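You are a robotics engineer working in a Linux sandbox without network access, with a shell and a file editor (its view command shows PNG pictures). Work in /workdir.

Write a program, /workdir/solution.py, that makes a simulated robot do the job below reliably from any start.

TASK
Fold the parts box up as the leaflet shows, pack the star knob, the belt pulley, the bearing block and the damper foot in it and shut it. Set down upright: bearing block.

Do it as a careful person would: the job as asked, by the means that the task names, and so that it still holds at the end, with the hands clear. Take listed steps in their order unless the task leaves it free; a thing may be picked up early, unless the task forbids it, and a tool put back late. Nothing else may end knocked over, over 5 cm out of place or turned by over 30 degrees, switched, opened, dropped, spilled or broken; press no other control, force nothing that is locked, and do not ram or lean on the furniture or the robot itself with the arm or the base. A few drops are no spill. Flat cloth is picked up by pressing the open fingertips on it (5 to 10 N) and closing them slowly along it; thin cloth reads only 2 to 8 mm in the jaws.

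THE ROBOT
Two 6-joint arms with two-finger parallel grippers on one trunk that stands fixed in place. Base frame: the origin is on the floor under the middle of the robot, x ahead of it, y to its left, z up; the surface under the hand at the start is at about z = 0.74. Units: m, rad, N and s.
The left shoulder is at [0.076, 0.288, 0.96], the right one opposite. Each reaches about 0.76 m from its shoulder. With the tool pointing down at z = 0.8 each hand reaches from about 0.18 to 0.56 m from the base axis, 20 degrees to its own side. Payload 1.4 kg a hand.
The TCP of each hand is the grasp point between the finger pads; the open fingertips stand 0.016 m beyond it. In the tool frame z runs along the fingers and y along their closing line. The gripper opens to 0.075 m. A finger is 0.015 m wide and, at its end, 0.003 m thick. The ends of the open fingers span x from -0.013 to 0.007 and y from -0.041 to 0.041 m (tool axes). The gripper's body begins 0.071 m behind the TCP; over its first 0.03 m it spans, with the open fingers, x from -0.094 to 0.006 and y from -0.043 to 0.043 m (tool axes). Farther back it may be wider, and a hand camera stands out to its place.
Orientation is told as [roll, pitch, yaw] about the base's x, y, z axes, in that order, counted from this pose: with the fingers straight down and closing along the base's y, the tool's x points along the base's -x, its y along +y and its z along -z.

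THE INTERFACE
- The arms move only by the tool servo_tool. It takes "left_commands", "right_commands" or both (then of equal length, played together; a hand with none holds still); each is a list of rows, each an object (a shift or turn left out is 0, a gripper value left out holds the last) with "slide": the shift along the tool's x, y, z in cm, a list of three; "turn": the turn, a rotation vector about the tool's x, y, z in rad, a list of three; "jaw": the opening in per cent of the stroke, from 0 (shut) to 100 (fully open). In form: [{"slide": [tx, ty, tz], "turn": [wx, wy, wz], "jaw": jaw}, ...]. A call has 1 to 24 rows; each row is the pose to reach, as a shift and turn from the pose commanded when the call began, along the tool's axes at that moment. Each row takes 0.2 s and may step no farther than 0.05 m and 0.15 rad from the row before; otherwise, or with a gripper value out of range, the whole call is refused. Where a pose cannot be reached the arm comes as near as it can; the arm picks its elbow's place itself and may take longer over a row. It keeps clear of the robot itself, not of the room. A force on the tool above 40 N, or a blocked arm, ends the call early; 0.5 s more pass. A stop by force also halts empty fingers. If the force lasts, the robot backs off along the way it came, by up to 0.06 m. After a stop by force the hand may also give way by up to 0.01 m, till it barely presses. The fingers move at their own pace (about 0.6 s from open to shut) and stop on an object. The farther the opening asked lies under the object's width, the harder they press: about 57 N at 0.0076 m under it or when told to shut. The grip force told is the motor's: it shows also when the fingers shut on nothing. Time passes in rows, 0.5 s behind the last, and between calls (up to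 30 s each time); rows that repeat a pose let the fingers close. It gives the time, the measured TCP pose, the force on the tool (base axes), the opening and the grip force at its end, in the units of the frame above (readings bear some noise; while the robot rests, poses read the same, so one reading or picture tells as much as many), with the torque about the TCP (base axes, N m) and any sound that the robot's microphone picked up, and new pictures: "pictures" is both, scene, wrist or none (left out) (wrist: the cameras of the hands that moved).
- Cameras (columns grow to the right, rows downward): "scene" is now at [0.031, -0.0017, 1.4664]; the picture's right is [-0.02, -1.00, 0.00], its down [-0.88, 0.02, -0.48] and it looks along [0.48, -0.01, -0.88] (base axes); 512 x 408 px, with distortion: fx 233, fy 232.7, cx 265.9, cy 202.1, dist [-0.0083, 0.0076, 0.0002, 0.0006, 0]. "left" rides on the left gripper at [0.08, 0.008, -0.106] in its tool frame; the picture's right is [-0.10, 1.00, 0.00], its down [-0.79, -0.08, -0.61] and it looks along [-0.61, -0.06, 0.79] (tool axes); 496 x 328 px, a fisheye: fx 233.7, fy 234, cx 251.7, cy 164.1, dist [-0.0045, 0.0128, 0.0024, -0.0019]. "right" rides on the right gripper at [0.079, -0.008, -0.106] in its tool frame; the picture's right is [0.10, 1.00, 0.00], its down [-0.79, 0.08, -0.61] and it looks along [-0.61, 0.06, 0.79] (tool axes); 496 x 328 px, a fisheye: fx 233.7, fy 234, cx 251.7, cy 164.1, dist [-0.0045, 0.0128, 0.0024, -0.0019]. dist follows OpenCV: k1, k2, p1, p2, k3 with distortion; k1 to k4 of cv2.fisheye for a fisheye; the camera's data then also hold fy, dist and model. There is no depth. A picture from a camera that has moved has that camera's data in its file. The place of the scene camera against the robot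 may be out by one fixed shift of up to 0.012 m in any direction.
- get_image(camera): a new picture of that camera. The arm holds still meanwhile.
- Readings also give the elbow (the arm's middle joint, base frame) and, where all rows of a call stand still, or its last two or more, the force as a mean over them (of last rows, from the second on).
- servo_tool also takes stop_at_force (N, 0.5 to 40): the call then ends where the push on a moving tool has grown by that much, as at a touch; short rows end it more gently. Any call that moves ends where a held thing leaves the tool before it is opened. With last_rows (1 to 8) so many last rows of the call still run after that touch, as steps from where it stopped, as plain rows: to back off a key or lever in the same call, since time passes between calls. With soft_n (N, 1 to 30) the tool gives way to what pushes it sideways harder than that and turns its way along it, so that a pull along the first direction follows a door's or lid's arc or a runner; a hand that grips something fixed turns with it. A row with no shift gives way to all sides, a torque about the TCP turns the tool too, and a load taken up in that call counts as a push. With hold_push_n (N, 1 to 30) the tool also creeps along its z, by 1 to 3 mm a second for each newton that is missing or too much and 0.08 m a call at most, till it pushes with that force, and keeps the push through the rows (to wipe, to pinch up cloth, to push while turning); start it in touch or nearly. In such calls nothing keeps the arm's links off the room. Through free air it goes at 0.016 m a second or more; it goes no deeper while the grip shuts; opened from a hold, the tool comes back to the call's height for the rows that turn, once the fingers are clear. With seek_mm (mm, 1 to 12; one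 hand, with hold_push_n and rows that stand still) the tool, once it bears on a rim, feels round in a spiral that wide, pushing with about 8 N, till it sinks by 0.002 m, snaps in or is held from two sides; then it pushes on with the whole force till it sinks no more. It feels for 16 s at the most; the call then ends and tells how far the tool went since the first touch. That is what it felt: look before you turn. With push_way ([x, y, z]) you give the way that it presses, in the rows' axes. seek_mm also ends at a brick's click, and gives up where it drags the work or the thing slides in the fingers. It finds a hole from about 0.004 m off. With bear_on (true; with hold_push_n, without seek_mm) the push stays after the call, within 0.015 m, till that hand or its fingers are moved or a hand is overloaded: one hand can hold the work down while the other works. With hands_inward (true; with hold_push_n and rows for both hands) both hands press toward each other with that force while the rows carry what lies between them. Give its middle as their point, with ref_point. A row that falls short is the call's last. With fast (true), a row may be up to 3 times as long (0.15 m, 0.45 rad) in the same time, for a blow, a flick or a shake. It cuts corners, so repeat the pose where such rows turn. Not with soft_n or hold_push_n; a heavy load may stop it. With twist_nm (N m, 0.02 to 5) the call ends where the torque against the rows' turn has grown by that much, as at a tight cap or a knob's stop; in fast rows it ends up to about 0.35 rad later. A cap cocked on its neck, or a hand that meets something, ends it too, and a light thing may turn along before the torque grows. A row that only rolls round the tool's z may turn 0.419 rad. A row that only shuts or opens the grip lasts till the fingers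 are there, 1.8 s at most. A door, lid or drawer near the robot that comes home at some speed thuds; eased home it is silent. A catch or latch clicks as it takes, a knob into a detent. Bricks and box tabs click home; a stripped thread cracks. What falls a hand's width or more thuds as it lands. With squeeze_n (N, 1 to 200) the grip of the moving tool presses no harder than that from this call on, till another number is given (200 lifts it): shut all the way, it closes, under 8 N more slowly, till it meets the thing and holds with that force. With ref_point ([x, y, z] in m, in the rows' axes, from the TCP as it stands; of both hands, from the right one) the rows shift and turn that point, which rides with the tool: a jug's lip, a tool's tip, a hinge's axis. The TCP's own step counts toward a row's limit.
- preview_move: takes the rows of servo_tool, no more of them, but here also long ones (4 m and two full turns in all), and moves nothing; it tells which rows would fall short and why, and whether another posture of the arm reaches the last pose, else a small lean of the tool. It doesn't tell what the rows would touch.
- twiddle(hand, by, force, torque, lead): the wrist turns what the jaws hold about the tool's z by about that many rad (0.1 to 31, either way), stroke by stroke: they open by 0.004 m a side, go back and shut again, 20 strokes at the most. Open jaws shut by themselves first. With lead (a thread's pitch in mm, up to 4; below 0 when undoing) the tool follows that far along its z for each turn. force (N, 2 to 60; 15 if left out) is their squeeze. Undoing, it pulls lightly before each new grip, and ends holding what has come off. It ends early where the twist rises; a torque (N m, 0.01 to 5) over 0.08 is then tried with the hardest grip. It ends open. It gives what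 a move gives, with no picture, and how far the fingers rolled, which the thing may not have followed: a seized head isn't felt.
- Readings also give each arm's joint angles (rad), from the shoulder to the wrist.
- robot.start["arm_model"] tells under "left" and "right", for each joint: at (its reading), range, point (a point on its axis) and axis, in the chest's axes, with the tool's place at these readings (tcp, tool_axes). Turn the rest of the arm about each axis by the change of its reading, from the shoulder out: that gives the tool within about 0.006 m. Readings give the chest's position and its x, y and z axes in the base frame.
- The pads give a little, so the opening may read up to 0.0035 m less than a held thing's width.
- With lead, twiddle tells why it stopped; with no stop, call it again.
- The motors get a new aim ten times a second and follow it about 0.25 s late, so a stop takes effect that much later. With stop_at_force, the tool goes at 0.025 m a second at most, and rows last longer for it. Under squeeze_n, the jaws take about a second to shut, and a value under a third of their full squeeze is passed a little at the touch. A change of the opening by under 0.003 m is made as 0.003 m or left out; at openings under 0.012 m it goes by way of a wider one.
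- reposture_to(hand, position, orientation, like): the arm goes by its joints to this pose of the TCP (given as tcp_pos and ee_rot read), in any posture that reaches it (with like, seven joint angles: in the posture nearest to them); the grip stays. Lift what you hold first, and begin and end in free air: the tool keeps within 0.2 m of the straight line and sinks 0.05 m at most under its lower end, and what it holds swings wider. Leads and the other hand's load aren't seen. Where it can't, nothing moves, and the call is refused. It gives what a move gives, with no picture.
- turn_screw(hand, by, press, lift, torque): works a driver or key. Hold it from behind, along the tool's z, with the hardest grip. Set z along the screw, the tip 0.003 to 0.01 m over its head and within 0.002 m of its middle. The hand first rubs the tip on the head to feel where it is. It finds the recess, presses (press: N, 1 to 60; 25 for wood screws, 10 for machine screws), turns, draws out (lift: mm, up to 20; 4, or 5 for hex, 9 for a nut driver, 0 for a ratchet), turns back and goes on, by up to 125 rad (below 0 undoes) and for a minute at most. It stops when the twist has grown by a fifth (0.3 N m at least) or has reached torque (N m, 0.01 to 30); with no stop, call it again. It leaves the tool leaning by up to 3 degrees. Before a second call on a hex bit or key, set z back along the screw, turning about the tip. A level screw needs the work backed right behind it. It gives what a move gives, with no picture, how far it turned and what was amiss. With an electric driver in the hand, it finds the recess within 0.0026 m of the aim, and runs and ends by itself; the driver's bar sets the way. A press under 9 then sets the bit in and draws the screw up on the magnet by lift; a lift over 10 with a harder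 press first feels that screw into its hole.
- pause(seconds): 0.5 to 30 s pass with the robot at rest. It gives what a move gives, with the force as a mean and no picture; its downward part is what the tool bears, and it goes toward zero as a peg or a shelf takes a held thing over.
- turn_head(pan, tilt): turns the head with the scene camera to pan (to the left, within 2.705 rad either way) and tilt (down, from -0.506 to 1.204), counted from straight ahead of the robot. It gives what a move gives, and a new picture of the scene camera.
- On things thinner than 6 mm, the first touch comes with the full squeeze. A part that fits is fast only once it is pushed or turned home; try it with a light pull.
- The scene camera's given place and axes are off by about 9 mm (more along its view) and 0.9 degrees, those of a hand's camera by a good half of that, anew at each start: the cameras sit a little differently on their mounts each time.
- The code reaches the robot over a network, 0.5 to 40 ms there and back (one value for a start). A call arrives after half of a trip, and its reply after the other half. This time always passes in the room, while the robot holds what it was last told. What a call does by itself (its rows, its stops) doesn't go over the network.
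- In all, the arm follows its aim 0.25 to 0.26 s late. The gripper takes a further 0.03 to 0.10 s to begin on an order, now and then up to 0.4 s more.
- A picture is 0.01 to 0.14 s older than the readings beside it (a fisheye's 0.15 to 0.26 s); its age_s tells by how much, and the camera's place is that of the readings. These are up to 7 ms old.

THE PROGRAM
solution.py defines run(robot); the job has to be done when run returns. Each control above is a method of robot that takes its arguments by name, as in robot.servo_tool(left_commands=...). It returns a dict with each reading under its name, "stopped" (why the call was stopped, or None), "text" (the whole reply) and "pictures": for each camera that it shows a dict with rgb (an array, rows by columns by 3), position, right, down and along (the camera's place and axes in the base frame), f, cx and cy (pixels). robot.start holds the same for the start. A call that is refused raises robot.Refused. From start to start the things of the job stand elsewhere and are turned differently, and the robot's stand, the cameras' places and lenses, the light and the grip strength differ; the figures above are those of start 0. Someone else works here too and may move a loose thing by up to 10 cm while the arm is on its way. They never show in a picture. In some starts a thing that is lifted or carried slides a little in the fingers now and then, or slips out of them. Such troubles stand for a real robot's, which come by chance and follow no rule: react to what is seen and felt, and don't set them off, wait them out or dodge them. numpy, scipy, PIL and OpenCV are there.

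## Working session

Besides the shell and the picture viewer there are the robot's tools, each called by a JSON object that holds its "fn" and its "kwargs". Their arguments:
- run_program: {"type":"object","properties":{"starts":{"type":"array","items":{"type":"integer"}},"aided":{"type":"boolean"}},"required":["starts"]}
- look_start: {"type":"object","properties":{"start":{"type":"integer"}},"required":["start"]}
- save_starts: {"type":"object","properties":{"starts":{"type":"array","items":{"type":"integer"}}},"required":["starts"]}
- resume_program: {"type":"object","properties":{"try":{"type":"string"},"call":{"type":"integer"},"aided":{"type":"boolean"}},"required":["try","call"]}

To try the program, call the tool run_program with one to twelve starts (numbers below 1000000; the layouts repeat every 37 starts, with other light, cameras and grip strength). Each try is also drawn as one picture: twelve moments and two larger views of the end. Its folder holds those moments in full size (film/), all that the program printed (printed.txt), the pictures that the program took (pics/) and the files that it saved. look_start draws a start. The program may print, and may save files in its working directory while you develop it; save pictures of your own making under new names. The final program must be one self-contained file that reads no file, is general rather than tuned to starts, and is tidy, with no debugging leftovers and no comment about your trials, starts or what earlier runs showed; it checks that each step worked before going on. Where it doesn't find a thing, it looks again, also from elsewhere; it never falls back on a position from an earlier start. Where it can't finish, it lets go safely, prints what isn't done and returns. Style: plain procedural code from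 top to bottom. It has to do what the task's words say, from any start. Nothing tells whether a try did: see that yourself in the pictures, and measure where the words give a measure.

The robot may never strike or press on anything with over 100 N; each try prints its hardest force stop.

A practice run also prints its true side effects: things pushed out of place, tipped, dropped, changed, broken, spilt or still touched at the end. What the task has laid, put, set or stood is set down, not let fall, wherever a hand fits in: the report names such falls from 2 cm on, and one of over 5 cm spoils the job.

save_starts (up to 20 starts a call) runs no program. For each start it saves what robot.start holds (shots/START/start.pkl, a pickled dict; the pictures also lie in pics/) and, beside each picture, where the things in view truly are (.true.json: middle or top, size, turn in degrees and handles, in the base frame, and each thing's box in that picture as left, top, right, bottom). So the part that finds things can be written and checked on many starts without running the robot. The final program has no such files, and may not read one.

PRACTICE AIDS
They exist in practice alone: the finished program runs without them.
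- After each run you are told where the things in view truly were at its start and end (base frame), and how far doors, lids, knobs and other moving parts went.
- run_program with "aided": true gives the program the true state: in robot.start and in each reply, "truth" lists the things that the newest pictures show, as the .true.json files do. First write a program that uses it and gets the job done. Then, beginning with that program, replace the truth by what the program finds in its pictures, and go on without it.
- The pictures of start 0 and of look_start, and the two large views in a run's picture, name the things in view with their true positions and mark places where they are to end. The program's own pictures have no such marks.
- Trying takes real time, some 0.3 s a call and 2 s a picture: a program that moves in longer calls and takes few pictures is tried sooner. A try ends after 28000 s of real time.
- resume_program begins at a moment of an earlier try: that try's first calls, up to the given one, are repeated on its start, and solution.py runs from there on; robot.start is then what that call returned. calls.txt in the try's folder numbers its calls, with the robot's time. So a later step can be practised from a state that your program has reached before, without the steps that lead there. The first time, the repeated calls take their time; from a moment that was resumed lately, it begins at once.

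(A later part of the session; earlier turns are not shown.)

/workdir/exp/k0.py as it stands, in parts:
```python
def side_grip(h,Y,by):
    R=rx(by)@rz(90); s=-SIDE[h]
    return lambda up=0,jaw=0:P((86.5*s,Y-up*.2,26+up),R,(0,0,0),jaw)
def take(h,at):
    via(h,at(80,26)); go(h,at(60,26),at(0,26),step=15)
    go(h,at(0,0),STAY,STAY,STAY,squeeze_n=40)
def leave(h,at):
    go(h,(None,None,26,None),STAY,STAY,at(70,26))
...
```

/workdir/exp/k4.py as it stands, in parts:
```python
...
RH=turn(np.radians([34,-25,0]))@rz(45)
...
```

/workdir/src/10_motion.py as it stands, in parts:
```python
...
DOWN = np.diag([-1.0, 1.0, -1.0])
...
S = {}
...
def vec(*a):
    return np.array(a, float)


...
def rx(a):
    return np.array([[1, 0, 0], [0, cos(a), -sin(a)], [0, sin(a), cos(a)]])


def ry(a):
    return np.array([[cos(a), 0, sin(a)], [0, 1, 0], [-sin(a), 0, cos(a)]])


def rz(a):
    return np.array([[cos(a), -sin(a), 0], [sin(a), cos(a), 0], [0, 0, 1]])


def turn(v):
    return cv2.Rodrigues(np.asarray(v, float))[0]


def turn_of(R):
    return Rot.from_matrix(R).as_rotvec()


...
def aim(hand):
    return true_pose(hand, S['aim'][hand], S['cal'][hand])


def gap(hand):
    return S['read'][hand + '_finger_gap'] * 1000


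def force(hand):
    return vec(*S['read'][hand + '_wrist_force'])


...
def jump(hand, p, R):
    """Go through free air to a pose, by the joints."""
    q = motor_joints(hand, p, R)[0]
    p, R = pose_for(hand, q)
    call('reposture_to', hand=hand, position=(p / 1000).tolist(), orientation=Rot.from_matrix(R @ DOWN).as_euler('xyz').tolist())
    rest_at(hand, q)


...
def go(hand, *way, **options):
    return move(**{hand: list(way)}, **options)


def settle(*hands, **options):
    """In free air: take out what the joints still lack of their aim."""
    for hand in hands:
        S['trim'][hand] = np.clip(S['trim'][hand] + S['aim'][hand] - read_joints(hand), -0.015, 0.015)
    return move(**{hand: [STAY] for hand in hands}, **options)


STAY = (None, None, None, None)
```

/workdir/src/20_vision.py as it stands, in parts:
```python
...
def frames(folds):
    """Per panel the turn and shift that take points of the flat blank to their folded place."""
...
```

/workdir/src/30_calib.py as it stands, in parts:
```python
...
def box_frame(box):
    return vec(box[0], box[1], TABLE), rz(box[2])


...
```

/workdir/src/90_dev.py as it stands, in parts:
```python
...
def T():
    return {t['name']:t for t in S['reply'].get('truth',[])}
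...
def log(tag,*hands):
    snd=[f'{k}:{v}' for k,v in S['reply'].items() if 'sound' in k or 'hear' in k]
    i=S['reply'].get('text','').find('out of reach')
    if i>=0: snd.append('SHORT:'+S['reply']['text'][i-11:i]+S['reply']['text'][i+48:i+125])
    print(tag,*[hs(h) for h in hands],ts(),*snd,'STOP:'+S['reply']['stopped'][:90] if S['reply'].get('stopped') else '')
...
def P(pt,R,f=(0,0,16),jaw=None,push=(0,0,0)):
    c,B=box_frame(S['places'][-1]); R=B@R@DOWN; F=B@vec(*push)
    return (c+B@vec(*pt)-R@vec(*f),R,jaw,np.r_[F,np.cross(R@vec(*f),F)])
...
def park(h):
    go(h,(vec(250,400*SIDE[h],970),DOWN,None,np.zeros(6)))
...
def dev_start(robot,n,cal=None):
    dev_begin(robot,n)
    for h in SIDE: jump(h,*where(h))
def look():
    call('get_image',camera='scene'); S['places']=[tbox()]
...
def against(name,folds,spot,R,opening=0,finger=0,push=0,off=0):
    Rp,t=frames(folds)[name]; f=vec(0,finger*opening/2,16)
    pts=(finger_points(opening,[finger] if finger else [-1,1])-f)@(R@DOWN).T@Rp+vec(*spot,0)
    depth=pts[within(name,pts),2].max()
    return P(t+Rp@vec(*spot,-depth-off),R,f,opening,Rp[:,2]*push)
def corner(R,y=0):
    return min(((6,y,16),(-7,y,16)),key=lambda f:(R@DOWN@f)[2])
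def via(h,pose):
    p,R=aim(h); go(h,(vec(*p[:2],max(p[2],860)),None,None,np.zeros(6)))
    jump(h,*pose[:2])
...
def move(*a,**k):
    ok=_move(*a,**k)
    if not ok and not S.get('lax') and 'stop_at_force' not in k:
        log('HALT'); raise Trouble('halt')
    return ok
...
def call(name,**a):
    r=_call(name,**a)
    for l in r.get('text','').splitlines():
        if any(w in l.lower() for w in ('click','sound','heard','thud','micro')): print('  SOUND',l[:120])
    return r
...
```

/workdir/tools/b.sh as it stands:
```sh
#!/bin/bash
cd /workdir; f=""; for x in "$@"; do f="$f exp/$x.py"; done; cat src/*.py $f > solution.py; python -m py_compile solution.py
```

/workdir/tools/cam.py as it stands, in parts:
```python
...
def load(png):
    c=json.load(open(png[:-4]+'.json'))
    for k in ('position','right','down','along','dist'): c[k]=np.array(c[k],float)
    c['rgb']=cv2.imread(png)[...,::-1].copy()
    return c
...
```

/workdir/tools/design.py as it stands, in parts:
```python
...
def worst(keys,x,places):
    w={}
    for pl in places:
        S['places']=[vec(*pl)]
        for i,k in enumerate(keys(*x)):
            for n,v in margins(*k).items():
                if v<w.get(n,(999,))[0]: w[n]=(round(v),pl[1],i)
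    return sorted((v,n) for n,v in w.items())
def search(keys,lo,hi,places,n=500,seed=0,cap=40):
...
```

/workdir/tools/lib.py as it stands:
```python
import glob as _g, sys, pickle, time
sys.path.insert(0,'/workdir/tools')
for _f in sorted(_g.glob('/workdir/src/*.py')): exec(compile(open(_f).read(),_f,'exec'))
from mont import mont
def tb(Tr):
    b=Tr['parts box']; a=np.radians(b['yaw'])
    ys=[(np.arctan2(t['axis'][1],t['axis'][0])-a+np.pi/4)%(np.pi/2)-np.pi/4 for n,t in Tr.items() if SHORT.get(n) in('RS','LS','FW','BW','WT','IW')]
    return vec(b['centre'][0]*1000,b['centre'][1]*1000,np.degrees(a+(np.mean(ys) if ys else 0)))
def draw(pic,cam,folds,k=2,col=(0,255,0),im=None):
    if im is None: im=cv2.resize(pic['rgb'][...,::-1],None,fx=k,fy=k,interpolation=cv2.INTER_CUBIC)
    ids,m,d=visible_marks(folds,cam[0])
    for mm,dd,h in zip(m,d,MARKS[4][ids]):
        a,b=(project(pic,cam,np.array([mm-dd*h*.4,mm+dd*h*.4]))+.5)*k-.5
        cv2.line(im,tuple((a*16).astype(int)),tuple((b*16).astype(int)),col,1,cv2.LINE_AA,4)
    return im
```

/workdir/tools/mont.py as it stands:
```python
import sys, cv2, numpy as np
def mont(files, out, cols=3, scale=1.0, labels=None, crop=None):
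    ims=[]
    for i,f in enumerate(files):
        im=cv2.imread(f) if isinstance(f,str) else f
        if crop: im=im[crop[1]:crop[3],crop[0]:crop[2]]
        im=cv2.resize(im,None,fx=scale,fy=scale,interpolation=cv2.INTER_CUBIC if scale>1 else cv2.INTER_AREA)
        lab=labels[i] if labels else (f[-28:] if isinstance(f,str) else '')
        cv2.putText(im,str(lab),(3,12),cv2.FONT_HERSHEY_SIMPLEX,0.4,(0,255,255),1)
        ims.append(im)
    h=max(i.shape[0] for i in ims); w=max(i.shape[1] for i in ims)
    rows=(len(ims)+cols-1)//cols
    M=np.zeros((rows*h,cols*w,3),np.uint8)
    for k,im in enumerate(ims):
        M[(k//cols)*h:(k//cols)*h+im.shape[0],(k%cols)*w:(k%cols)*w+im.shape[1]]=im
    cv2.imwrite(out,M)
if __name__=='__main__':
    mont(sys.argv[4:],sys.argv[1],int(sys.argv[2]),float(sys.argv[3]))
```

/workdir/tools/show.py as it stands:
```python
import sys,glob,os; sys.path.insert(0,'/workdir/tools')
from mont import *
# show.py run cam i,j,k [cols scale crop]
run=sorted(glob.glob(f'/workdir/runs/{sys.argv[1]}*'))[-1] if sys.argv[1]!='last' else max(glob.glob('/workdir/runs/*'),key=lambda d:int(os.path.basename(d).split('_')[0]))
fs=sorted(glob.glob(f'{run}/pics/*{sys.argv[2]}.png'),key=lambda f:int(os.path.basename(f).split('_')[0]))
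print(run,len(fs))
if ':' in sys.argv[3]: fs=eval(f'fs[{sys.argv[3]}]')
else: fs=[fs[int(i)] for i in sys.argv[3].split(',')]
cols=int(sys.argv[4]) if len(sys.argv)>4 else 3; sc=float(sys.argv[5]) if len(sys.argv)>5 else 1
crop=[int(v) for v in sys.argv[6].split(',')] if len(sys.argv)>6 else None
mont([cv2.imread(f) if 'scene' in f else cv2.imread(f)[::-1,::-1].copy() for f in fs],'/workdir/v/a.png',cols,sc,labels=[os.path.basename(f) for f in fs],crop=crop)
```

```bash
cd /workdir
cat > exp/m1.py <<'E'
def lid_folds(A,w=60,fl=60):
    b=min(A,90); return {'back':b,'lid':A-b,'left wing':w,'right wing':w,'flap':fl}
def straddle(s,A,w,R,u=90,g=45,down=0,inward=0,off=0):
    f=lid_folds(A,w); c,B=box_frame(S['places'][-1])
    p,Rt,_,_=against('lid',f,(s*50,114.8+u),R,g,s,0,off)
    Rw,t=frames(f)[('right' if s>0 else 'left')+' wing']
    tips=np.array([[x,-s*g/2,16] for x in (6,-7)]); pts=(p+tips@Rt.T-c)@B
    depth=((pts-t)@Rw)[:,2].max()
    p=p-B[:,0]*depth/Rw[0,2]
    Fs=[B@frames(f)['lid'][0][:,2]*down,B@Rw[:,2]*inward]
    return p,Rt,g,sum(np.r_[F,np.cross(Rt@vec(0,k*g/2,16),F)] for F,k in zip(Fs,(s,-s)))
E
cat > tools/d7.py <<'E'
from design import *
F={'left side':90,'right side':90,'left front ear':90,'right front ear':90,'front':90,'rim':90,'inner':90,'left back ear':90,'right back ear':90,'back':90}
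exec(open('/workdir/exp/m1.py').read())
def show(tag,keys,x=(),bx=410): print(tag,*[' | '+' '.join(f'{n}{v[0]}@{v[2]}' for v,n in worst(keys,x,[(bx,y,-90)])[:3]) for y in (50,120,200)])
def keys(lr,pr,yr,ll,pl,yl):
    RR,RL=rx(pr)@ry(lr)@rz(yr),rx(pl)@ry(-ll)@rz(yl)
    return [({'right':straddle(1,A,w,RR,inward=i),'left':straddle(-1,A,w,RL,inward=i)},{**F,**lid_folds(A,w)},{'right':['right wing','lid'],'left':['left wing','lid']}) for A,w,i in ((122,55,0),(125,98,4),(140,98,4),(155,95,4))]
for bx in (370,410):
  for p in (0,15,30): show((bx,p),keys,(42,p,90,42,p,90),bx)
E
cd tools; python d7.py
```

```text
(370, 0)  | l:left side24@3 r:right side24@3 arms43@2  | l:left side24@3 r:right side24@3 arms42@2  | l:left side24@3 r:right side24@3 lq439@0
(370, 15)  | l:flap23@0 r:flap23@0 l:left side26@3  | l:flap23@0 r:flap23@0 l:left side26@3  | l:flap23@0 r:flap23@0 l:left side26@3
(370, 30)  | l:flap-5@0 r:flap-5@0 l:left side34@3  | l:flap-5@0 r:flap-5@0 l:left side34@3  | l:flap-5@0 r:flap-5@0 l:left side34@3
(410, 0)  | l:left side24@3 r:right side24@3 arms43@2  | l:left side24@3 r:right side24@3 arms42@2  | l:left side24@3 r:right side24@3 rreach25@1
(410, 15)  | l:flap23@0 r:flap23@0 l:left side26@3  | l:flap23@0 r:flap23@0 l:left side26@3  | l:flap23@0 r:flap23@0 l:left side26@3
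(410, 30)  | l:flap-5@0 r:flap-5@0 l:left side34@3  | l:flap-5@0 r:flap-5@0 l:left side34@3  | l:flap-5@0 r:flap-5@0 l:left side34@3
```

```bash
cd /workdir; cat >> exp/m1.py <<'E'
def lid_push(A,R,X=-55,u=75,g=45,down=2,off=0):
    return against('lid',lid_folds(A),(X,114.8+u),R,g,-1,down,off)
def tuck(Y,z,R,X=25,F=0):
    return P((X,Y,z),R,vec(6,2.6*np.sign((R@DOWN)[1,1]),16),0,(0,F,0))
def wall_grip(s,Y,R,up=0,jaw=0,down=0):
    p=P((86.5*s,Y,28),R,(0,0,0),jaw,(0,0,-down)); return (p[0]-p[1][:,2]*up,*p[1:])
E
cat > tools/d8.py <<'E'
from design import *
F={'left side':90,'right side':90,'left front ear':90,'right front ear':90,'front':90,'rim':90,'inner':90,'left back ear':90,'right back ear':90,'back':90}
exec(open('/workdir/exp/m1.py').read())
def show(tag,keys,x=(),bx=410): print(tag,*[' | '+' '.join(f'{n}{v[0]}@{v[2]}' for v,n in worst(keys,x,[(bx,y,-90)])[:3]) for y in (50,120,200)])
RL=ry(-42)@rz(90)
def keys(Y,p,l,pl):
    R=rx(p)@ry(l)@rz(90)
    return [({'right':wall_grip(1,Y,R,down=8),'left':lid_push(A,rx(pl*max(0,90-A)/50)@RL)},{**F,**lid_folds(A)},{'right':['right side'],'left':['lid']}) for A in (35,60,90,120)]
for bx in (370,400):
  for x in ((-35,25,8,0),(-35,25,8,-15),(-25,30,8,0),(-40,15,8,0)): show((bx,x),keys,x,bx)
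def keys(p,l,yaw,X):
    R=rx(p)@ry(l)@rz(yaw)
    return [({'right':tuck(Y,z,R,X,f),'left':lid_push(A,RL,u=65,down=8)},{**F,**lid_folds(A,90,fl)},{'right':['flap','rim','inner','front'],'left':['lid','left wing']}) for Y,z,f,A,fl in ((-92,52,0,158,55),(-59,50,5,158,100),(-60,50,5,168,100))]
for bx in (370,400):
  for x in ((12,30,180,25),(12,20,180,25),(12,40,180,25),(20,30,165,25)): show((bx,x),keys,x,bx)
E
cd tools; python d8.py
```

```text
(370, (-35, 25, 8, 0))  | lreach-27@0 r:flap-16@3 l:left wing-15@0  | lreach-33@0 r:flap-16@3 l:left wing-15@0  | lreach-50@0 lq4-18@1 r:flap-16@3
(370, (-35, 25, 8, -15))  | lreach-75@0 r:flap-16@3 l:left wing-14@0  | lreach-80@0 lq4-20@0 r:flap-16@3  | lreach-95@0 lq4-33@1 r:flap-16@3
(370, (-25, 30, 8, 0))  | lreach-27@0 l:left wing-15@0 r:right wing-15@3  | lreach-33@0 l:left wing-15@0 r:right wing-15@3  | lreach-50@0 lq4-18@1 l:left wing-15@0
(370, (-40, 15, 8, 0))  | lreach-27@0 l:left wing-15@0 r:right wing-15@3  | lreach-33@0 l:left wing-15@0 r:right wing-15@3  | lreach-50@0 lq4-18@1 l:left wing-15@0
(400, (-35, 25, 8, 0))  | lreach-57@0 r:flap-16@3 l:left wing-15@0  | lreach-63@0 r:flap-16@3 l:left wing-15@0  | lreach-79@0 lq4-16@1 r:flap-16@3
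(400, (-35, 25, 8, -15))  | lreach-105@0 r:flap-16@3 l:left wing-14@0  | lreach-110@0 lq4-20@0 r:flap-16@3  | lreach-124@0 lq4-31@1 r:flap-16@3
(400, (-25, 30, 8, 0))  | lreach-57@0 l:left wing-15@0 r:right wing-15@3  | lreach-63@0 l:left wing-15@0 r:right wing-15@3  | lreach-79@0 lq4-16@1 l:left wing-15@0
(400, (-40, 15, 8, 0))  | lreach-57@0 l:left wing-15@0 r:right wing-15@3  | lreach-63@0 l:left wing-15@0 r:right wing-15@3  | lreach-79@0 lq4-16@1 l:left wing-15@0
(370, (12, 30, 180, 25))  | r:lid-13@2 l:left side1@2 rplate27@0  | r:lid-13@2 l:left side1@2 rplate27@0  | r:lid-13@2 l:left side1@2 rplate27@0
(370, (12, 20, 180, 25))  | r:lid-12@2 l:left side1@2 arms22@1  | r:lid-12@2 l:left side1@2 arms22@1  | r:lid-12@2 l:left side1@2 rplate23@0
(370, (12, 40, 180, 25))  | r:lid-13@2 l:left side1@2 rplate28@0  | r:lid-13@2 l:left side1@2 rplate28@0  | r:lid-13@2 l:left side1@2 rplate28@0
(370, (20, 30, 165, 25))  | r:lid-14@2 l:left side1@2 rplate21@0  | r:lid-14@2 l:left side1@2 rplate21@0  | r:lid-14@2 l:left side1@2 rplate21@0
(400, (12, 30, 180, 25))  | r:lid-13@2 l:left side1@2 arms43@1  | r:lid-13@2 l:left side1@2 arms42@1  | r:lid-13@2 l:left side1@2 arms43@1
(400, (12, 20, 180, 25))  | r:lid-12@2 l:left side1@2 arms23@1  | r:lid-12@2 l:left side1@2 arms23@1  | r:lid-12@2 l:left side1@2 arms23@1
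(400, (12, 40, 180, 25))  | r:lid-13@2 l:left side1@2 rtable48@1  | r:lid-13@2 l:left side1@2 rtable48@1  | r:lid-13@2 l:left side1@2 rtable48@1
(400, (20, 30, 165, 25))  | r:lid-14@2 l:left side1@2 arms50@1  | r:lid-14@2 l:left side1@2 arms50@1  | r:lid-14@2 l:left side1@2 rplate51@0
```

```bash
cd /workdir; cat >> exp/m1.py <<'E'
def blend(R0,R1,t): return R0@turn(turn_of(R0.T@R1)*np.clip(t,0,1))
def rim_hold(R,X=30,up=0,down=0):
    return P((X,-68,45+up),R,corner(R),0,(0,0,-down))
E
cat > tools/d8.py <<'E'
from design import *
F={'left side':90,'right side':90,'left front ear':90,'right front ear':90,'front':90,'rim':90,'inner':90,'left back ear':90,'right back ear':90,'back':90}
exec(open('/workdir/exp/m1.py').read())
def show(tag,keys,x=(),bx=410): print(tag,*[' | '+' '.join(f'{n}{v[0]}@{v[2]}' for v,n in worst(keys,x,[(bx,y,-90)])[:3]) for y in (50,120,200)])
RL=rx(8)@ry(-42)@rz(90)
def keys(a,b,yaw,X,u):
    R0=turn(np.radians([a,b,0]))@rz(yaw)
    return [({'left':lid_push(A,blend(R0,RL,(A-45)/70),X,u,np.interp(A,[70,115],[0,45]))},{**F,**lid_folds(A)},{'left':['lid','left wing']}) for A in (33,55,75,95,122)]
x=search(keys,(0,-70,30,-70,50),(50,-20,150,-45,100),[(385,y,-90) for y in (50,200)],300,0)
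def keys2(p,l,yaw,X):
    R=rx(p)@ry(l)@rz(yaw)
    return [({'right':rim_hold(R,X,0,18),'left':k[0]['left']},k[1],{'right':['rim','inner','front'],'left':['lid','left wing']}) for k in keys(*x)[-2:]]
search(keys2,(5,5,30,0),(35,40,190,55),[(385,y,-90) for y in (50,200)],300,0)
E
cd tools; time python d8.py
```

```text
[ 21. -44. 115. -70.  63.] [((36, 50, 0), 'ltable'), ((37, 50, 3), 'l:flap'), ((42, 200, 0), 'lreach'), ((57, 200, 4), 'lq4')]
[ 26.  17. 168.  21.] [((37, 50, 0), 'l:flap'), ((39, 50, 0), 'rplate'), ((41, 200, 1), 'r:right front ear'), ((42, 200, 0), 'rreach')]
real	0m21.465s
user	0m21.581s
sys	0m0.068s
```

```bash
cd /workdir; cat >> exp/m1.py <<'E'
RL=rx(8)@ry(-42)@rz(90); RR=rx(8)@ry(42)@rz(90); R0=turn(np.radians([21,-44,0]))@rz(115); RH=rx(26)@ry(17)@rz(168); RT=rx(12)@ry(30)@rz(180)
def raise_up():
    go('right',(None,None,0,None)); via('right',rim_hold(RH,21,60)); go('right',rim_hold(RH,21,10),rim_hold(RH,21),rim_hold(RH,21,0,18),step=10)
    at=lambda A,F=3,off=0:lid_push(A,blend(R0,RL,(A-45)/70),np.interp(A,[70,115],[-68,-55]),np.interp(A,[70,115],[63,80]),np.interp(A,[70,115],[0,45]),F,off)
    p=at(33,0,6); p=(p[0]+[0,60,0],*p[1:]); go('left',(None,None,0,None)); via('left',p)
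    go('left',at(33,0,6),step=15)
    go('left',*[at(A) for A in np.linspace(40,120,9)],step=15,pictures='both'); log('up','left','right')
    go('right',rim_hold(RH,21),rim_hold(RH,21,15),step=10); log('hold off')
def wings_in(w0=60):
    p=straddle(1,120,w0-15,RR,off=8); go('right',(aim('right')[0]+[0,-110,30],None,None,None)); 
    go('right',(p[0]-p[1][:,2]*50,*p[1:]),p,step=20)
    two=lambda A,w,d,i:{'left':straddle(-1,A,w,RL,down=d,inward=i),'right':straddle(1,A,w,RR,down=d,inward=i)}
    def play(*ks,**o):
        ks=[two(*k) for k in ks]; move(left=[k['left'] for k in ks],right=[k['right'] for k in ks],**o)
    play((121,w0-10,1,0),step=10); settle('left','right',pictures='both'); log('at','left','right')
    play((122,80,1,2),(123,98,1,4.5),(123,98,1,4.5),step=6,pictures='both'); log('wings','left','right')
    play((132,98,1,4.5),(140,98,1,4.5),(148,96,1.3,4),step=6,pictures='both'); log('entered','left','right')
    play((153,80,2,0),(156,80,2,0),step=6,pictures='both'); log('low','left','right')
    go('left',straddle(-1,156,80,RL,70,down=5),step=8)
    p=aim('right'); go('right',(p[0]+[0,-30,40],None,0,np.zeros(6)),step=15,pictures='both'); log('right off','left')
def tuck_in():
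    hold=lambda A,F:straddle(-1,A,80,RL,70,down=F)
    go('right',(tuck(-100,100,RT)[0]+[0,-40,0],RT if 0 else tuck(-100,100,RT)[1],0,None),tuck(-100,52,RT),step=20); settle('right',pictures='both'); log('at','right')
    move(left=[hold(157,5),hold(158,8),hold(158,8)],right=[tuck(-80,52,RT),tuck(-68,51,RT,F=4),tuck(-59,50,RT,F=5)],step=5,pictures='both'); log('tucked','left','right')
    move(left=[hold(163,8),hold(168,8)],right=[tuck(-59,50,RT,F=5),tuck(-60,50,RT,F=5)],step=4,pictures='both'); log('lower','left','right')
    go('right',tuck(-75,52,RT),tuck(-95,70,RT),step=8,pictures='both'); log('off','left')
    p=aim('left')
    go('left',lid_push(168,RL,-50,70,45,0,15),step=10,pictures='both'); log('left off')
def run(robot):
    dev_start(robot,32); look(); S['lax']=True
    at=side_grip('left',-10,0); take('left',at); S['places']=[vec(385,100,-90)]; go('left',at(),STAY,step=15); settle('left'); leave('left',at); look(); log('placed')
    raise_up(); wings_in(); tuck_in()
E
tools/b.sh k0 m1
```

```text
(no output)
```

{"fn": "resume_program", "kwargs": {"try": "048_start32", "call": 179, "aided": true}}

```text
start 32: the program ran to its end; ended at 415 s after 36 calls; force stops 0; side effects: order box lid is still touched; picture: runs/059_start32/film.png
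truly, at the start (base frame, m): parts box middle [0.428, 0.115, 0.741], turned -88.0 degrees; star knob middle [0.292, -0.097, 0.756], turned -109.0 degrees; parts box inside top [0.43, 0.115, 0.743], turned -88.0 degrees; belt pulley middle [0.269, -0.165, 0.755], turned -109.0 degrees; bearing block middle [0.385, -0.129, 0.758], turned -19.0 degrees; damper foot middle [0.362, -0.197, 0.756], turned -109.0 degrees; order tray middle [0.328, -0.147, 0.747], turned -109.0 degrees; parts box wall top middle [0.31, 0.111, 0.741], turned to -0.0 degrees (shut 90.0, open 0.0); parts box front wall middle [0.335, 0.112, 0.741], turned to -0.0 degrees (shut 90.0, open 0.0); parts box inner wall middle [0.285, 0.111, 0.741], turned to 0.0 degrees (shut 90.0, open 0.0); parts box right front ear middle [0.336, 0.004, 0.741], turned to -0.0 degrees (shut 90.0, open 0.0); parts box left front ear middle [0.33, 0.22, 0.741], turned to -0.0 degrees (shut 90.0, open 0.0); parts box right side middle [0.431, 0.007, 0.741], turned to 0.0 degrees (shut 90.0, open 0.0); parts box left side middle [0.425, 0.223, 0.741], turned to 0.0 degrees (shut 90.0, open 0.0); parts box back wall middle [0.521, 0.117, 0.741], turned to -0.0 degrees (shut 90.0, open 0.0); parts box right back ear middle [0.523, 0.009, 0.741], turned to 0.0 degrees (shut 90.0, open 0.0)
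truly, at the end (base frame, m): parts box middle [0.267, 0.065, 0.742], turned -50.0 degrees; star knob middle [0.292, -0.098, 0.756], turned -108.0 degrees; parts box inside top [0.268, 0.066, 0.744], turned -50.0 degrees; belt pulley middle [0.269, -0.167, 0.755], turned -108.0 degrees; parts box lid middle [0.367, 0.149, 0.834], turned to 15.0 degrees (shut 90.0, open 0.0); parts box lid flap middle [0.383, 0.162, 0.907], turned to 64.1 degrees (shut 90.0, open 0.0); parts box wall top middle [0.214, 0.02, 0.785], turned to 89.0 degrees (shut 90.0, open 0.0); parts box back wall middle [0.333, 0.12, 0.759], turned to 46.9 degrees (shut 90.0, open 0.0); parts box left lid wing middle [0.301, 0.21, 0.843], turned to 62.9 degrees (shut 90.0, open 0.0); parts box right back ear middle [0.36, 0.062, 0.765], turned to 86.3 degrees (shut 90.0, open 0.0); parts box inner wall middle [0.217, 0.023, 0.764], turned to 90.0 degrees (shut 90.0, open 0.0); parts box left back ear middle [0.28, 0.156, 0.764], turned to 87.6 degrees (shut 90.0, open 0.0); parts box right side middle [0.322, -0.002, 0.764], turned to 89.9 degrees (shut 90.0, open 0.0); parts box front wall middle [0.211, 0.018, 0.763], turned to 89.3 degrees (shut 90.0, open 0.0); parts box left side middle [0.211, 0.131, 0.764], turned to 91.3 degrees (shut 90.0, open 0.0); parts box right lid wing middle [0.415, 0.073, 0.843], turned to 64.7 degrees (shut 90.0, open 0.0)
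truly, parts that move: parts box wall top turns from 90 (shut) to 0 (open) degrees: -0 at the start, -0 to 89.1 on the way, 89 at the end; parts box front wall turns from 90 (shut) to 0 (open) degrees: -0 at the start, -0 to 90.6 on the way, 89.3 at the end; parts box inner wall turns from 90 (shut) to 0 (open) degrees: 0 at the start, 0 to 90 on the way, 90 at the end; parts box right front ear turns from 90 (shut) to 0 (open) degrees: -0 at the start, -0 to 89.5 on the way, 89.5 at the end; parts box left front ear turns from 90 (shut) to 0 (open) degrees: -0 at the start, -0 to -0 on the way, -0 at the end; parts box right side turns from 90 (shut) to 0 (open) degrees: 0 at the start, 0 to 89.9 on the way, 89.9 at the end; parts box left side turns from 90 (shut) to 0 (open) degrees: 0 at the start, 0 to 91.8 on the way, 91.3 at the end; parts box back wall turns from 90 (shut) to 0 (open) degrees: -0 at the start, -0 to 52.6 on the way, 46.9 at the end
placed [383 107 -88] RS90 LS92 RBE85 LBE88 FW89 WT89 BW39 LW72 
up l e[-1.2  2.2 -2. ] F[-2  5  1] g45 r e[ 1.7 -3.1 -3.3] F[ 2 -7 25] g0 [394 99 -94 z759 t15] RS90 LS91 LBE90 FW91 WT89 IW90 LID35 FL64 LW63 RW66 
hold off [280 66 -58] RS90 LS91 RBE86 LBE88 WT89 IW90 BW47 LID15 FL64 LW63 
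at l e[-1.2 -1.1 -0.4] F[ 0  2 -1] g45 r e[-0.3  0.6  0.8] F[ 1 -1  0] g45 [278 65 -56] RS90 LS91 RBE86 LBE88 WT89 BW47 LID15 FL64 LW63 RW65 
wings l e[3.8 1.9 3.7] F[-2  3  0] g45 r e[-6.7  1.6  4.4] F[0 1 2] g45 [277 65 -56] RS90 LS91 RBE86 LBE88 WT89 BW48 LID16 FL64 LW63 RW65 
entered l e[3.4 1.  3.3] F[-1  4 -2] g45 r e[-5.4  1.4  5.7] F[-1  2 -1] g45 [269 65 -51] RS90 RBE87 LBE88 WT89 IW90 BW53 LID17 FL64 LW63 RW65 
low l e[-0.3  0.3 -0.8] F[1 0 1] g45 r e[ 0.9 -2.4 -1.5] F[1 0 1] g45 [267 65 -50] RS90 RBE87 LBE88 WT89 IW90 BW52 LID16 FL64 LW63 RW65 
right off l e[-2.8 -3.  -4.6] F[ 0 -3  0] g45 [267 65 -50] RS90 RFE90 RBE86 LBE88 WT89 BW47 LID16 FL64 LW63 RW65 
at r e[-1.2  0.1  0. ] F[-1  1  0] g0 [267 65 -50] RS90 LS91 RBE86 LBE88 FW89 WT89 IW90 BW47 LID16 FL64 LW63 RW65 
tucked l e[-5.8 -5.7 -8.8] F[ 0 -2  0] g45 r e[-3.1 12.2  6.7] F[ 2 -1  1] g0 [266 65 -50] RS90 LS91 RBE86 LBE88 WT89 IW90 BW46 LID15 FL64 LW63 RW65 
lower l e[-5.8 -2.8 -7.9] F[-1  0  2] g45 r e[-1.3 10.5  3.9] F[-3  1 -1] g0 [266 65 -50] RS90 LS91 RBE86 LBE88 WT89 IW90 BW45 LID15 FL64 LW63 RW65 
off l e[-5.9 -3.1 -8.3] F[1 1 0] g45 [266 65 -50] RS90 LS91 RBE86 LBE88 FW89 WT89 IW90 BW45 LID15 FL64 LW63 RW65 
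left off [267 65 -50 z742 t1] RS90 LS91 RBE86 LBE88 FW89 WT89 IW90 BW47 LID15 FL64 LW63 RW65
```

```bash
cd /workdir
sed -n 178,192p runs/059_start32/calls.txt; python - <<'E'
import json,glob
f=glob.glob('shots/32/pics/*scene*.true.json')[0]
d=json.load(open(f))
for t in (d if isinstance(d,list) else d.get('things',d)):
    if any(k in t['name'] for k in ('knob','pulley','block','foot','tray','inside')): print(t)
E
```

```text
178 362.6 s servo_tool
179 362.6 s get_image
180 363.4 s reposture_to
181 364.1 s reposture_to
182 364.1 s get_image
183 364.9 s servo_tool
184 366.1 s reposture_to
185 368.0 s servo_tool
186 369.9 s servo_tool
187 371.1 s servo_tool
188 371.8 s servo_tool
189 373.7 s servo_tool
190 373.7 s get_image
191 375.1 s servo_tool
192 375.8 s servo_tool
{'name': 'star knob', 'centre': [0.292, -0.097, 0.756], 'size': [0.044, 0.04, 0.024], 'yaw': -109.0, 'tilt': 0, 'foot_top_z': [0.744, 0.768], 'box': [269, 233, 284, 248]}
{'name': 'parts box inside', 'top': [0.43, 0.115, 0.743], 'size': [0.146, 0.106], 'yaw': -88.0}
{'name': 'belt pulley', 'centre': [0.269, -0.165, 0.755], 'size': [0.044, 0.044, 0.022], 'yaw': -109.0, 'tilt': 0, 'foot_top_z': [0.744, 0.766], 'box': [293, 236, 310, 253]}
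{'name': 'bearing block', 'centre': [0.385, -0.129, 0.758], 'size': [0.05, 0.026, 0.028], 'yaw': -19.0, 'tilt': 0, 'foot_top_z': [0.744, 0.772], 'box': [275, 205, 285, 220]}
{'name': 'damper foot', 'centre': [0.362, -0.197, 0.756], 'size': [0.042, 0.042, 0.024], 'yaw': -109.0, 'tilt': 0, 'foot_top_z': [0.744, 0.768], 'box': [297, 208, 311, 222]}
{'name': 'order tray', 'centre': [0.328, -0.147, 0.747], 'size': [0.15, 0.2, 0.014], 'yaw': -109.0, 'tilt': 0, 'foot_top_z': [0.74, 0.754], 'box': [261, 196, 317, 265]}
```

```bash
cd /workdir; cat > exp/n1.py <<'E'
def run(robot):
    dev_start(robot,32); look(); park('left')
    t=T()['order tray']; c=vec(*t['centre'])*1000
    for yaw,z,dx in ((0,900,-20),(0,850,-50),(-70,850,0)):
        jump('right',vec(c[0]+dx,c[1],z),rz(yaw)@DOWN); call('get_image',camera='right')
E
tools/b.sh n1
```

```text
(no output)
```

{"fn": "resume_program", "kwargs": {"try": "059_start32", "call": 190, "aided": true}}

```text
start 32: the program ran to its end; ended at 381 s after 10 calls; force stops 0; side effects: none; picture: runs/060_start32/film.png
truly, at the start (base frame, m): parts box middle [0.428, 0.115, 0.741], turned -88.0 degrees; star knob middle [0.292, -0.097, 0.756], turned -109.0 degrees; parts box inside top [0.43, 0.115, 0.743], turned -88.0 degrees; belt pulley middle [0.269, -0.165, 0.755], turned -109.0 degrees; bearing block middle [0.385, -0.129, 0.758], turned -19.0 degrees; damper foot middle [0.362, -0.197, 0.756], turned -109.0 degrees; order tray middle [0.328, -0.147, 0.747], turned -109.0 degrees; parts box wall top middle [0.31, 0.111, 0.741], turned to -0.0 degrees (shut 90.0, open 0.0); parts box front wall middle [0.335, 0.112, 0.741], turned to -0.0 degrees (shut 90.0, open 0.0); parts box inner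 wall middle [0.285, 0.111, 0.741], turned to 0.0 degrees (shut 90.0, open 0.0); parts box right front ear middle [0.336, 0.004, 0.741], turned to -0.0 degrees (shut 90.0, open 0.0); parts box left front ear middle [0.33, 0.22, 0.741], turned to -0.0 degrees (shut 90.0, open 0.0); parts box right side middle [0.431, 0.007, 0.741], turned to 0.0 degrees (shut 90.0, open 0.0); parts box left side middle [0.425, 0.223, 0.741], turned to 0.0 degrees (shut 90.0, open 0.0); parts box back wall middle [0.521, 0.117, 0.741], turned to -0.0 degrees (shut 90.0, open 0.0); parts box right back ear middle [0.523, 0.009, 0.741], turned to 0.0 degrees (shut 90.0, open 0.0)
truly, at the end (base frame, m): parts box middle [0.383, 0.107, 0.741], turned -88.0 degrees; star knob middle [0.292, -0.097, 0.756], turned -109.0 degrees; parts box inside top [0.385, 0.107, 0.743], turned -88.0 degrees; belt pulley middle [0.269, -0.165, 0.755], turned -109.0 degrees; bearing block middle [0.385, -0.129, 0.758], turned -19.0 degrees; damper foot middle [0.362, -0.197, 0.756], turned -109.0 degrees; order tray middle [0.328, -0.147, 0.747], turned -109.0 degrees; parts box right side middle [0.386, 0.02, 0.763], turned to 89.9 degrees (shut 90.0, open 0.0); parts box right front ear middle [0.317, 0.045, 0.763], turned to 89.5 degrees (shut 90.0, open 0.0); parts box right back ear middle [0.456, 0.047, 0.763], turned to 85.4 degrees (shut 90.0, open 0.0); parts box wall top middle [0.315, 0.105, 0.785], turned to 89.1 degrees (shut 90.0, open 0.0); parts box inner wall middle [0.319, 0.105, 0.763], turned to 90.0 degrees (shut 90.0, open 0.0); parts box front wall middle [0.312, 0.105, 0.763], turned to 89.3 degrees (shut 90.0, open 0.0); parts box right lid wing middle [0.536, 0.023, 0.823],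 turned to 65.7 degrees (shut 90.0, open 0.0); shirt basket middle [0.38, -0.39, 0.77], turned -90.0 degrees; folded blue t-shirt middle [0.355, 0.545, 0.771], turned -89.0 degrees
truly, parts that move: parts box wall top turns from 90 (shut) to 0 (open) degrees: -0 at the start, -0 to 89.1 on the way, 89.1 at the end; parts box front wall turns from 90 (shut) to 0 (open) degrees: -0 at the start, -0 to 89.3 on the way, 89.3 at the end; parts box inner wall turns from 90 (shut) to 0 (open) degrees: 0 at the start, 0 to 90 on the way, 90 at the end; parts box right front ear turns from 90 (shut) to 0 (open) degrees: -0 at the start, -0 to 89.5 on the way, 89.5 at the end; parts box left front ear turns from 90 (shut) to 0 (open) degrees: -0 at the start, -0 to -0 on the way, -0 at the end; parts box right side turns from 90 (shut) to 0 (open) degrees: 0 at the start, 0 to 89.9 on the way, 89.9 at the end; parts box left side turns from 90 (shut) to 0 (open) degrees: 0 at the start, 0 to 91.8 on the way, 91.6 at the end; parts box back wall turns from 90 (shut) to 0 (open) degrees: -0 at the start, -0 to 39.7 on the way, 38.7 at the end
```

```bash
cd /workdir; python tools/show.py last right -3: 2 1.6
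```

```text
/workdir/runs/060_start32 3
```

View /workdir/v/a.png

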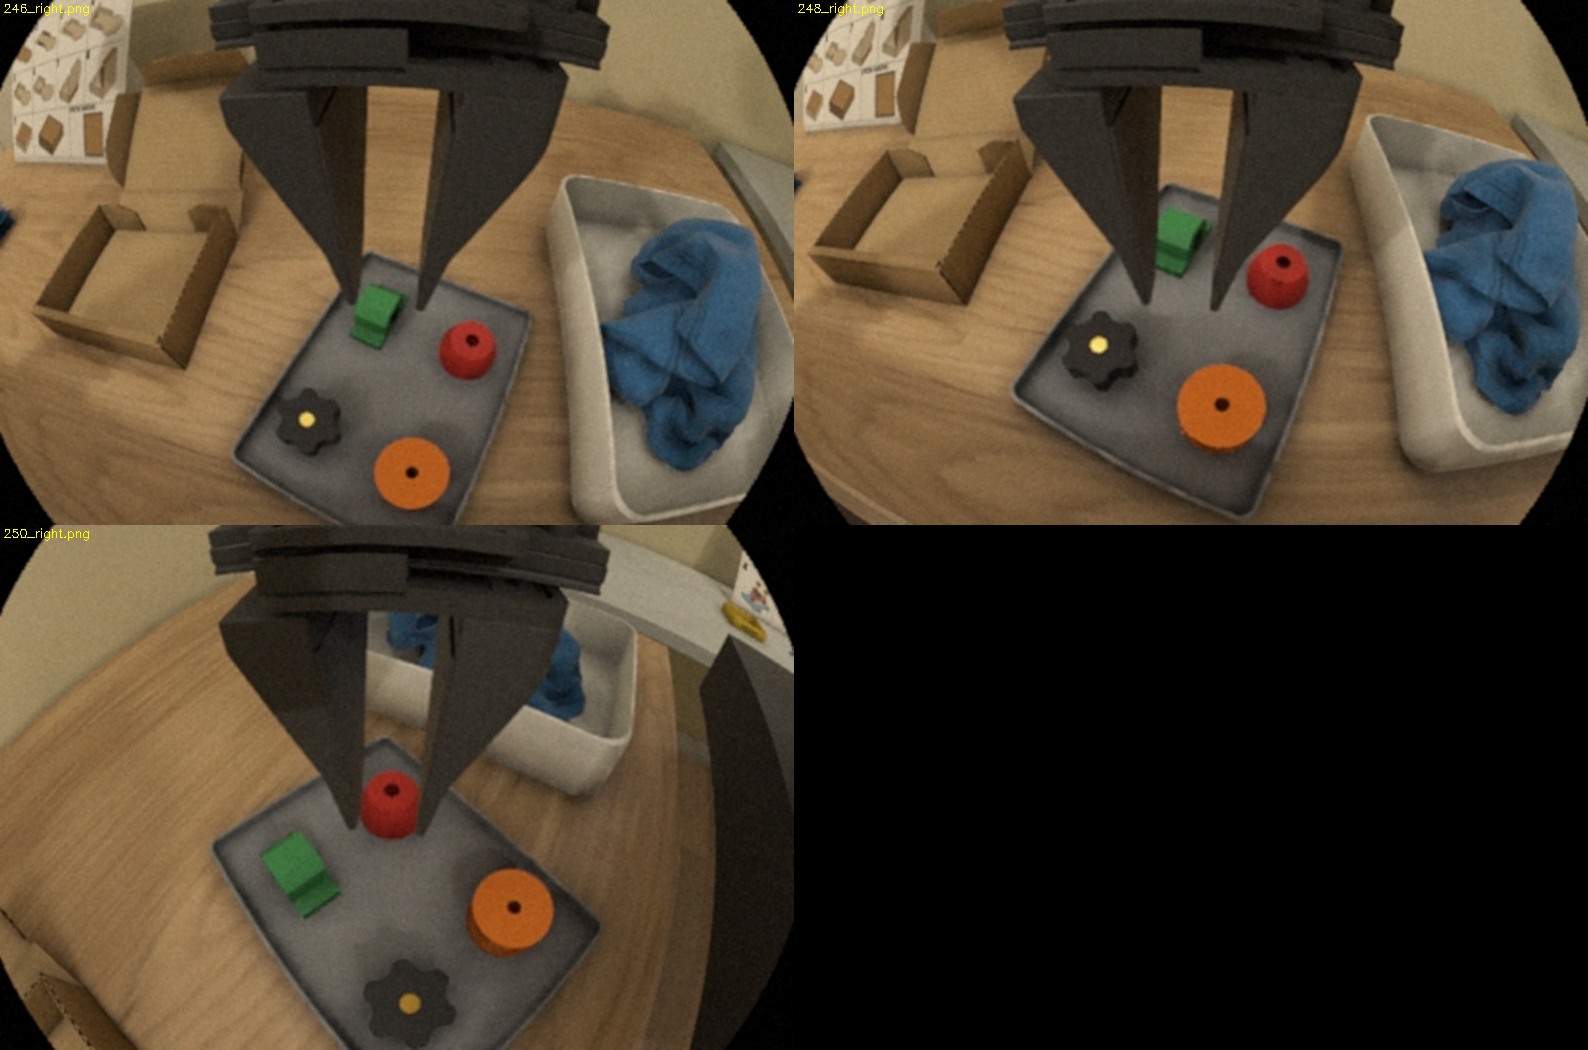

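```bash
cd /workdir; cat > exp/n1.py <<'E'
def run(robot):
    dev_start(robot,32); look(); park('left'); S['lax']=True
    t={n:T()[n] for n in ('bearing block','damper foot','belt pulley','star knob')}
    h='right'; Z=np.zeros(6)
    for n,spot,w in (('bearing block',(-40,22),26),('belt pulley',(-40,-26),44),('damper foot',(40,24),42),('star knob',(40,-24),41)):
        c=vec(*t[n]['centre'][:2],0)*1000+np.r_[S['err'][:2],0]
        yaw=(t[n]['yaw']+90)%180-90 if n=='bearing block' else (t[n]['yaw']+30)%60-30 if n=='star knob' else 0
        R=rz(yaw)@DOWN; g=min(75,w+24)
        at=lambda z,j:(c+[0,0,744+z+16],R,j,Z)
        go(h,at(80,g),at(40,g)); settle(h); go(h,at(8,g),step=15)
        go(h,at(8,0),STAY,STAY,STAY,STAY,squeeze_n=25); call('pause',seconds=.5); f0=force(h)
        go(h,at(90,0),step=20); call('pause',seconds=.5); print(n,gap(h),f0,force(h))
        put=lambda z,j:P((*spot,3+z),rz(90),jaw=j)
        go(h,put(90,0),put(25,0)); settle(h); go(h,put(7,0),STAY,step=8,pictures='wrist'); log('down',h)
        g=gap(h)+10; go(h,put(8,g),STAY,put(90,g),pictures='wrist')
    park(h); look(); log('end')
E
tools/b.sh n1
```

```text
(no output)
```

{"fn": "resume_program", "kwargs": {"try": "059_start32", "call": 190, "aided": true}}

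```text
start 32: the program ran to its end; ended at 456 s after 50 calls; force stops 0; side effects: none; picture: runs/061_start32/film.png
truly, at the start (base frame, m): parts box middle [0.428, 0.115, 0.741], turned -88.0 degrees; star knob middle [0.292, -0.097, 0.756], turned -109.0 degrees; parts box inside top [0.43, 0.115, 0.743], turned -88.0 degrees; belt pulley middle [0.269, -0.165, 0.755], turned -109.0 degrees; bearing block middle [0.385, -0.129, 0.758], turned -19.0 degrees; damper foot middle [0.362, -0.197, 0.756], turned -109.0 degrees; order tray middle [0.328, -0.147, 0.747], turned -109.0 degrees; parts box wall top middle [0.31, 0.111, 0.741], turned to -0.0 degrees (shut 90.0, open 0.0); parts box front wall middle [0.335, 0.112, 0.741], turned to -0.0 degrees (shut 90.0, open 0.0); parts box inner wall middle [0.285, 0.111, 0.741], turned to 0.0 degrees (shut 90.0, open 0.0); parts box right front ear middle [0.336, 0.004, 0.741], turned to -0.0 degrees (shut 90.0, open 0.0); parts box left front ear middle [0.33, 0.22, 0.741], turned to -0.0 degrees (shut 90.0, open 0.0); parts box right side middle [0.431, 0.007, 0.741], turned to 0.0 degrees (shut 90.0, open 0.0); parts box left side middle [0.425, 0.223, 0.741], turned to 0.0 degrees (shut 90.0, open 0.0); parts box back wall middle [0.521, 0.117, 0.741], turned to -0.0 degrees (shut 90.0, open 0.0); parts box right back ear middle [0.523, 0.009, 0.741], turned to 0.0 degrees (shut 90.0, open 0.0)
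truly, at the end (base frame, m): parts box middle [0.359, 0.098, 0.741], turned -93.0 degrees; star knob middle [0.343, 0.065, 0.759], turned -112.0 degrees; parts box inside top [0.36, 0.098, 0.743], turned -93.0 degrees; belt pulley middle [0.327, 0.112, 0.754], turned -112.0 degrees; bearing block middle [0.352, -0.122, 0.758], turned -21.0 degrees; damper foot middle [0.387, 0.062, 0.755], turned -113.0 degrees; blue t-shirt middle [0.388, -0.399, 0.777], its own corners (two of the hem, then the upper outer ends) [[0.364, -0.428, 0.745], [0.375, -0.369, 0.745], [0.358, -0.31, 0.745], [0.434, -0.445, 0.745]], the middle of its top edge [0.402, -0.372, 0.804], 19% lying open; shirt basket middle [0.38, -0.39, 0.77], turned -90.0 degrees; folded blue t-shirt middle [0.355, 0.545, 0.771], turned -89.0 degrees; folded blue t-shirt middle [0.365, 0.549, 0.75], turned -91.0 degrees; parts box left side middle [0.363, 0.184, 0.763], turned to 91.6 degrees (shut 90.0, open 0.0); order tray middle [0.324, -0.135, 0.747], turned -109.0 degrees; parts box wall top middle [0.29, 0.102, 0.785], turned to 89.1 degrees (shut 90.0, open 0.0); parts box front wall middle [0.287, 0.102, 0.763], turned to 89.3 degrees (shut 90.0, open 0.0); parts box left back ear middle [0.431, 0.156, 0.762], turned to 87.0 degrees (shut 90.0, open 0.0); parts box left lid wing middle [0.526, 0.176, 0.81], turned to 72.4 degrees (shut 90.0, open 0.0)
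truly, parts that move: parts box wall top turns from 90 (shut) to 0 (open) degrees: -0 at the start, -0 to 89.1 on the way, 89.1 at the end; parts box front wall turns from 90 (shut) to 0 (open) degrees: -0 at the start, -0 to 89.3 on the way, 89.3 at the end; parts box inner wall turns from 90 (shut) to 0 (open) degrees: 0 at the start, 0 to 90 on the way, 90 at the end; parts box right front ear turns from 90 (shut) to 0 (open) degrees: -0 at the start, -0 to -0 on the way, -0 at the end; parts box left front ear turns from 90 (shut) to 0 (open) degrees: -0 at the start, -0 to -0 on the way, -0 at the end; parts box right side turns from 90 (shut) to 0 (open) degrees: 0 at the start, 0 to 90.4 on the way, 90.4 at the end; parts box left side turns from 90 (shut) to 0 (open) degrees: 0 at the start, 0 to 91.6 on the way, 91.6 at the end; parts box back wall turns from 90 (shut) to 0 (open) degrees: -0 at the start, -0 to 38.7 on the way, 29.6 at the end
bearing block 0.0 [-1.7  0.3  0.2] [-0.7  0.7 -0.9]
down r e[ 2.2 -2.5 -2.4] F[-1  1  5] g0 [383 107 -88] RS90 LS92 RBE85 LBE88 FW89 WT89 BW39 LW72 RW66 
belt pulley 42.9 [-1.2 -1.5  8.1] [ 0.  -0.7 -0.4]
down r e[-3.4 -5.   7.9] F[ 1  0 14] g43 [355 104 -94] RS90 LS92 RBE85 LBE87 FW89 WT89 BW36 LID-1 LW72 RW66 
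damper foot 38.699999999999996 [1.7 0.  3.1] [-0.7 -0.4 -2.9]
down r e[ 2.2 -7.6  8.5] F[-3  0 22] g39 [356 104 -93] RS90 LS92 RBE85 LBE87 FW89 WT89 IW90 BW30 LID-1 RW66 
star knob 39.6 [ 0.1 -0.4 -0.9] [ 1.   0.2 -1.7]
down r e[ 0.5 -3.   9.1] F[ 1  0 16] g40 [359 98 -93] RS90 LS92 RBE85 LBE87 FW89 WT89 IW90 BW30 LID-1 RW66 
end [359 98 -93] LS92 LBE87 FW89 WT89 IW90
```

```bash
cd /workdir; python tools/show.py last right -8: 4 0.9; tail -1 runs/061*/calls.txt
```

```text
/workdir/runs/061_start32 8
240 455.7 s get_image
```

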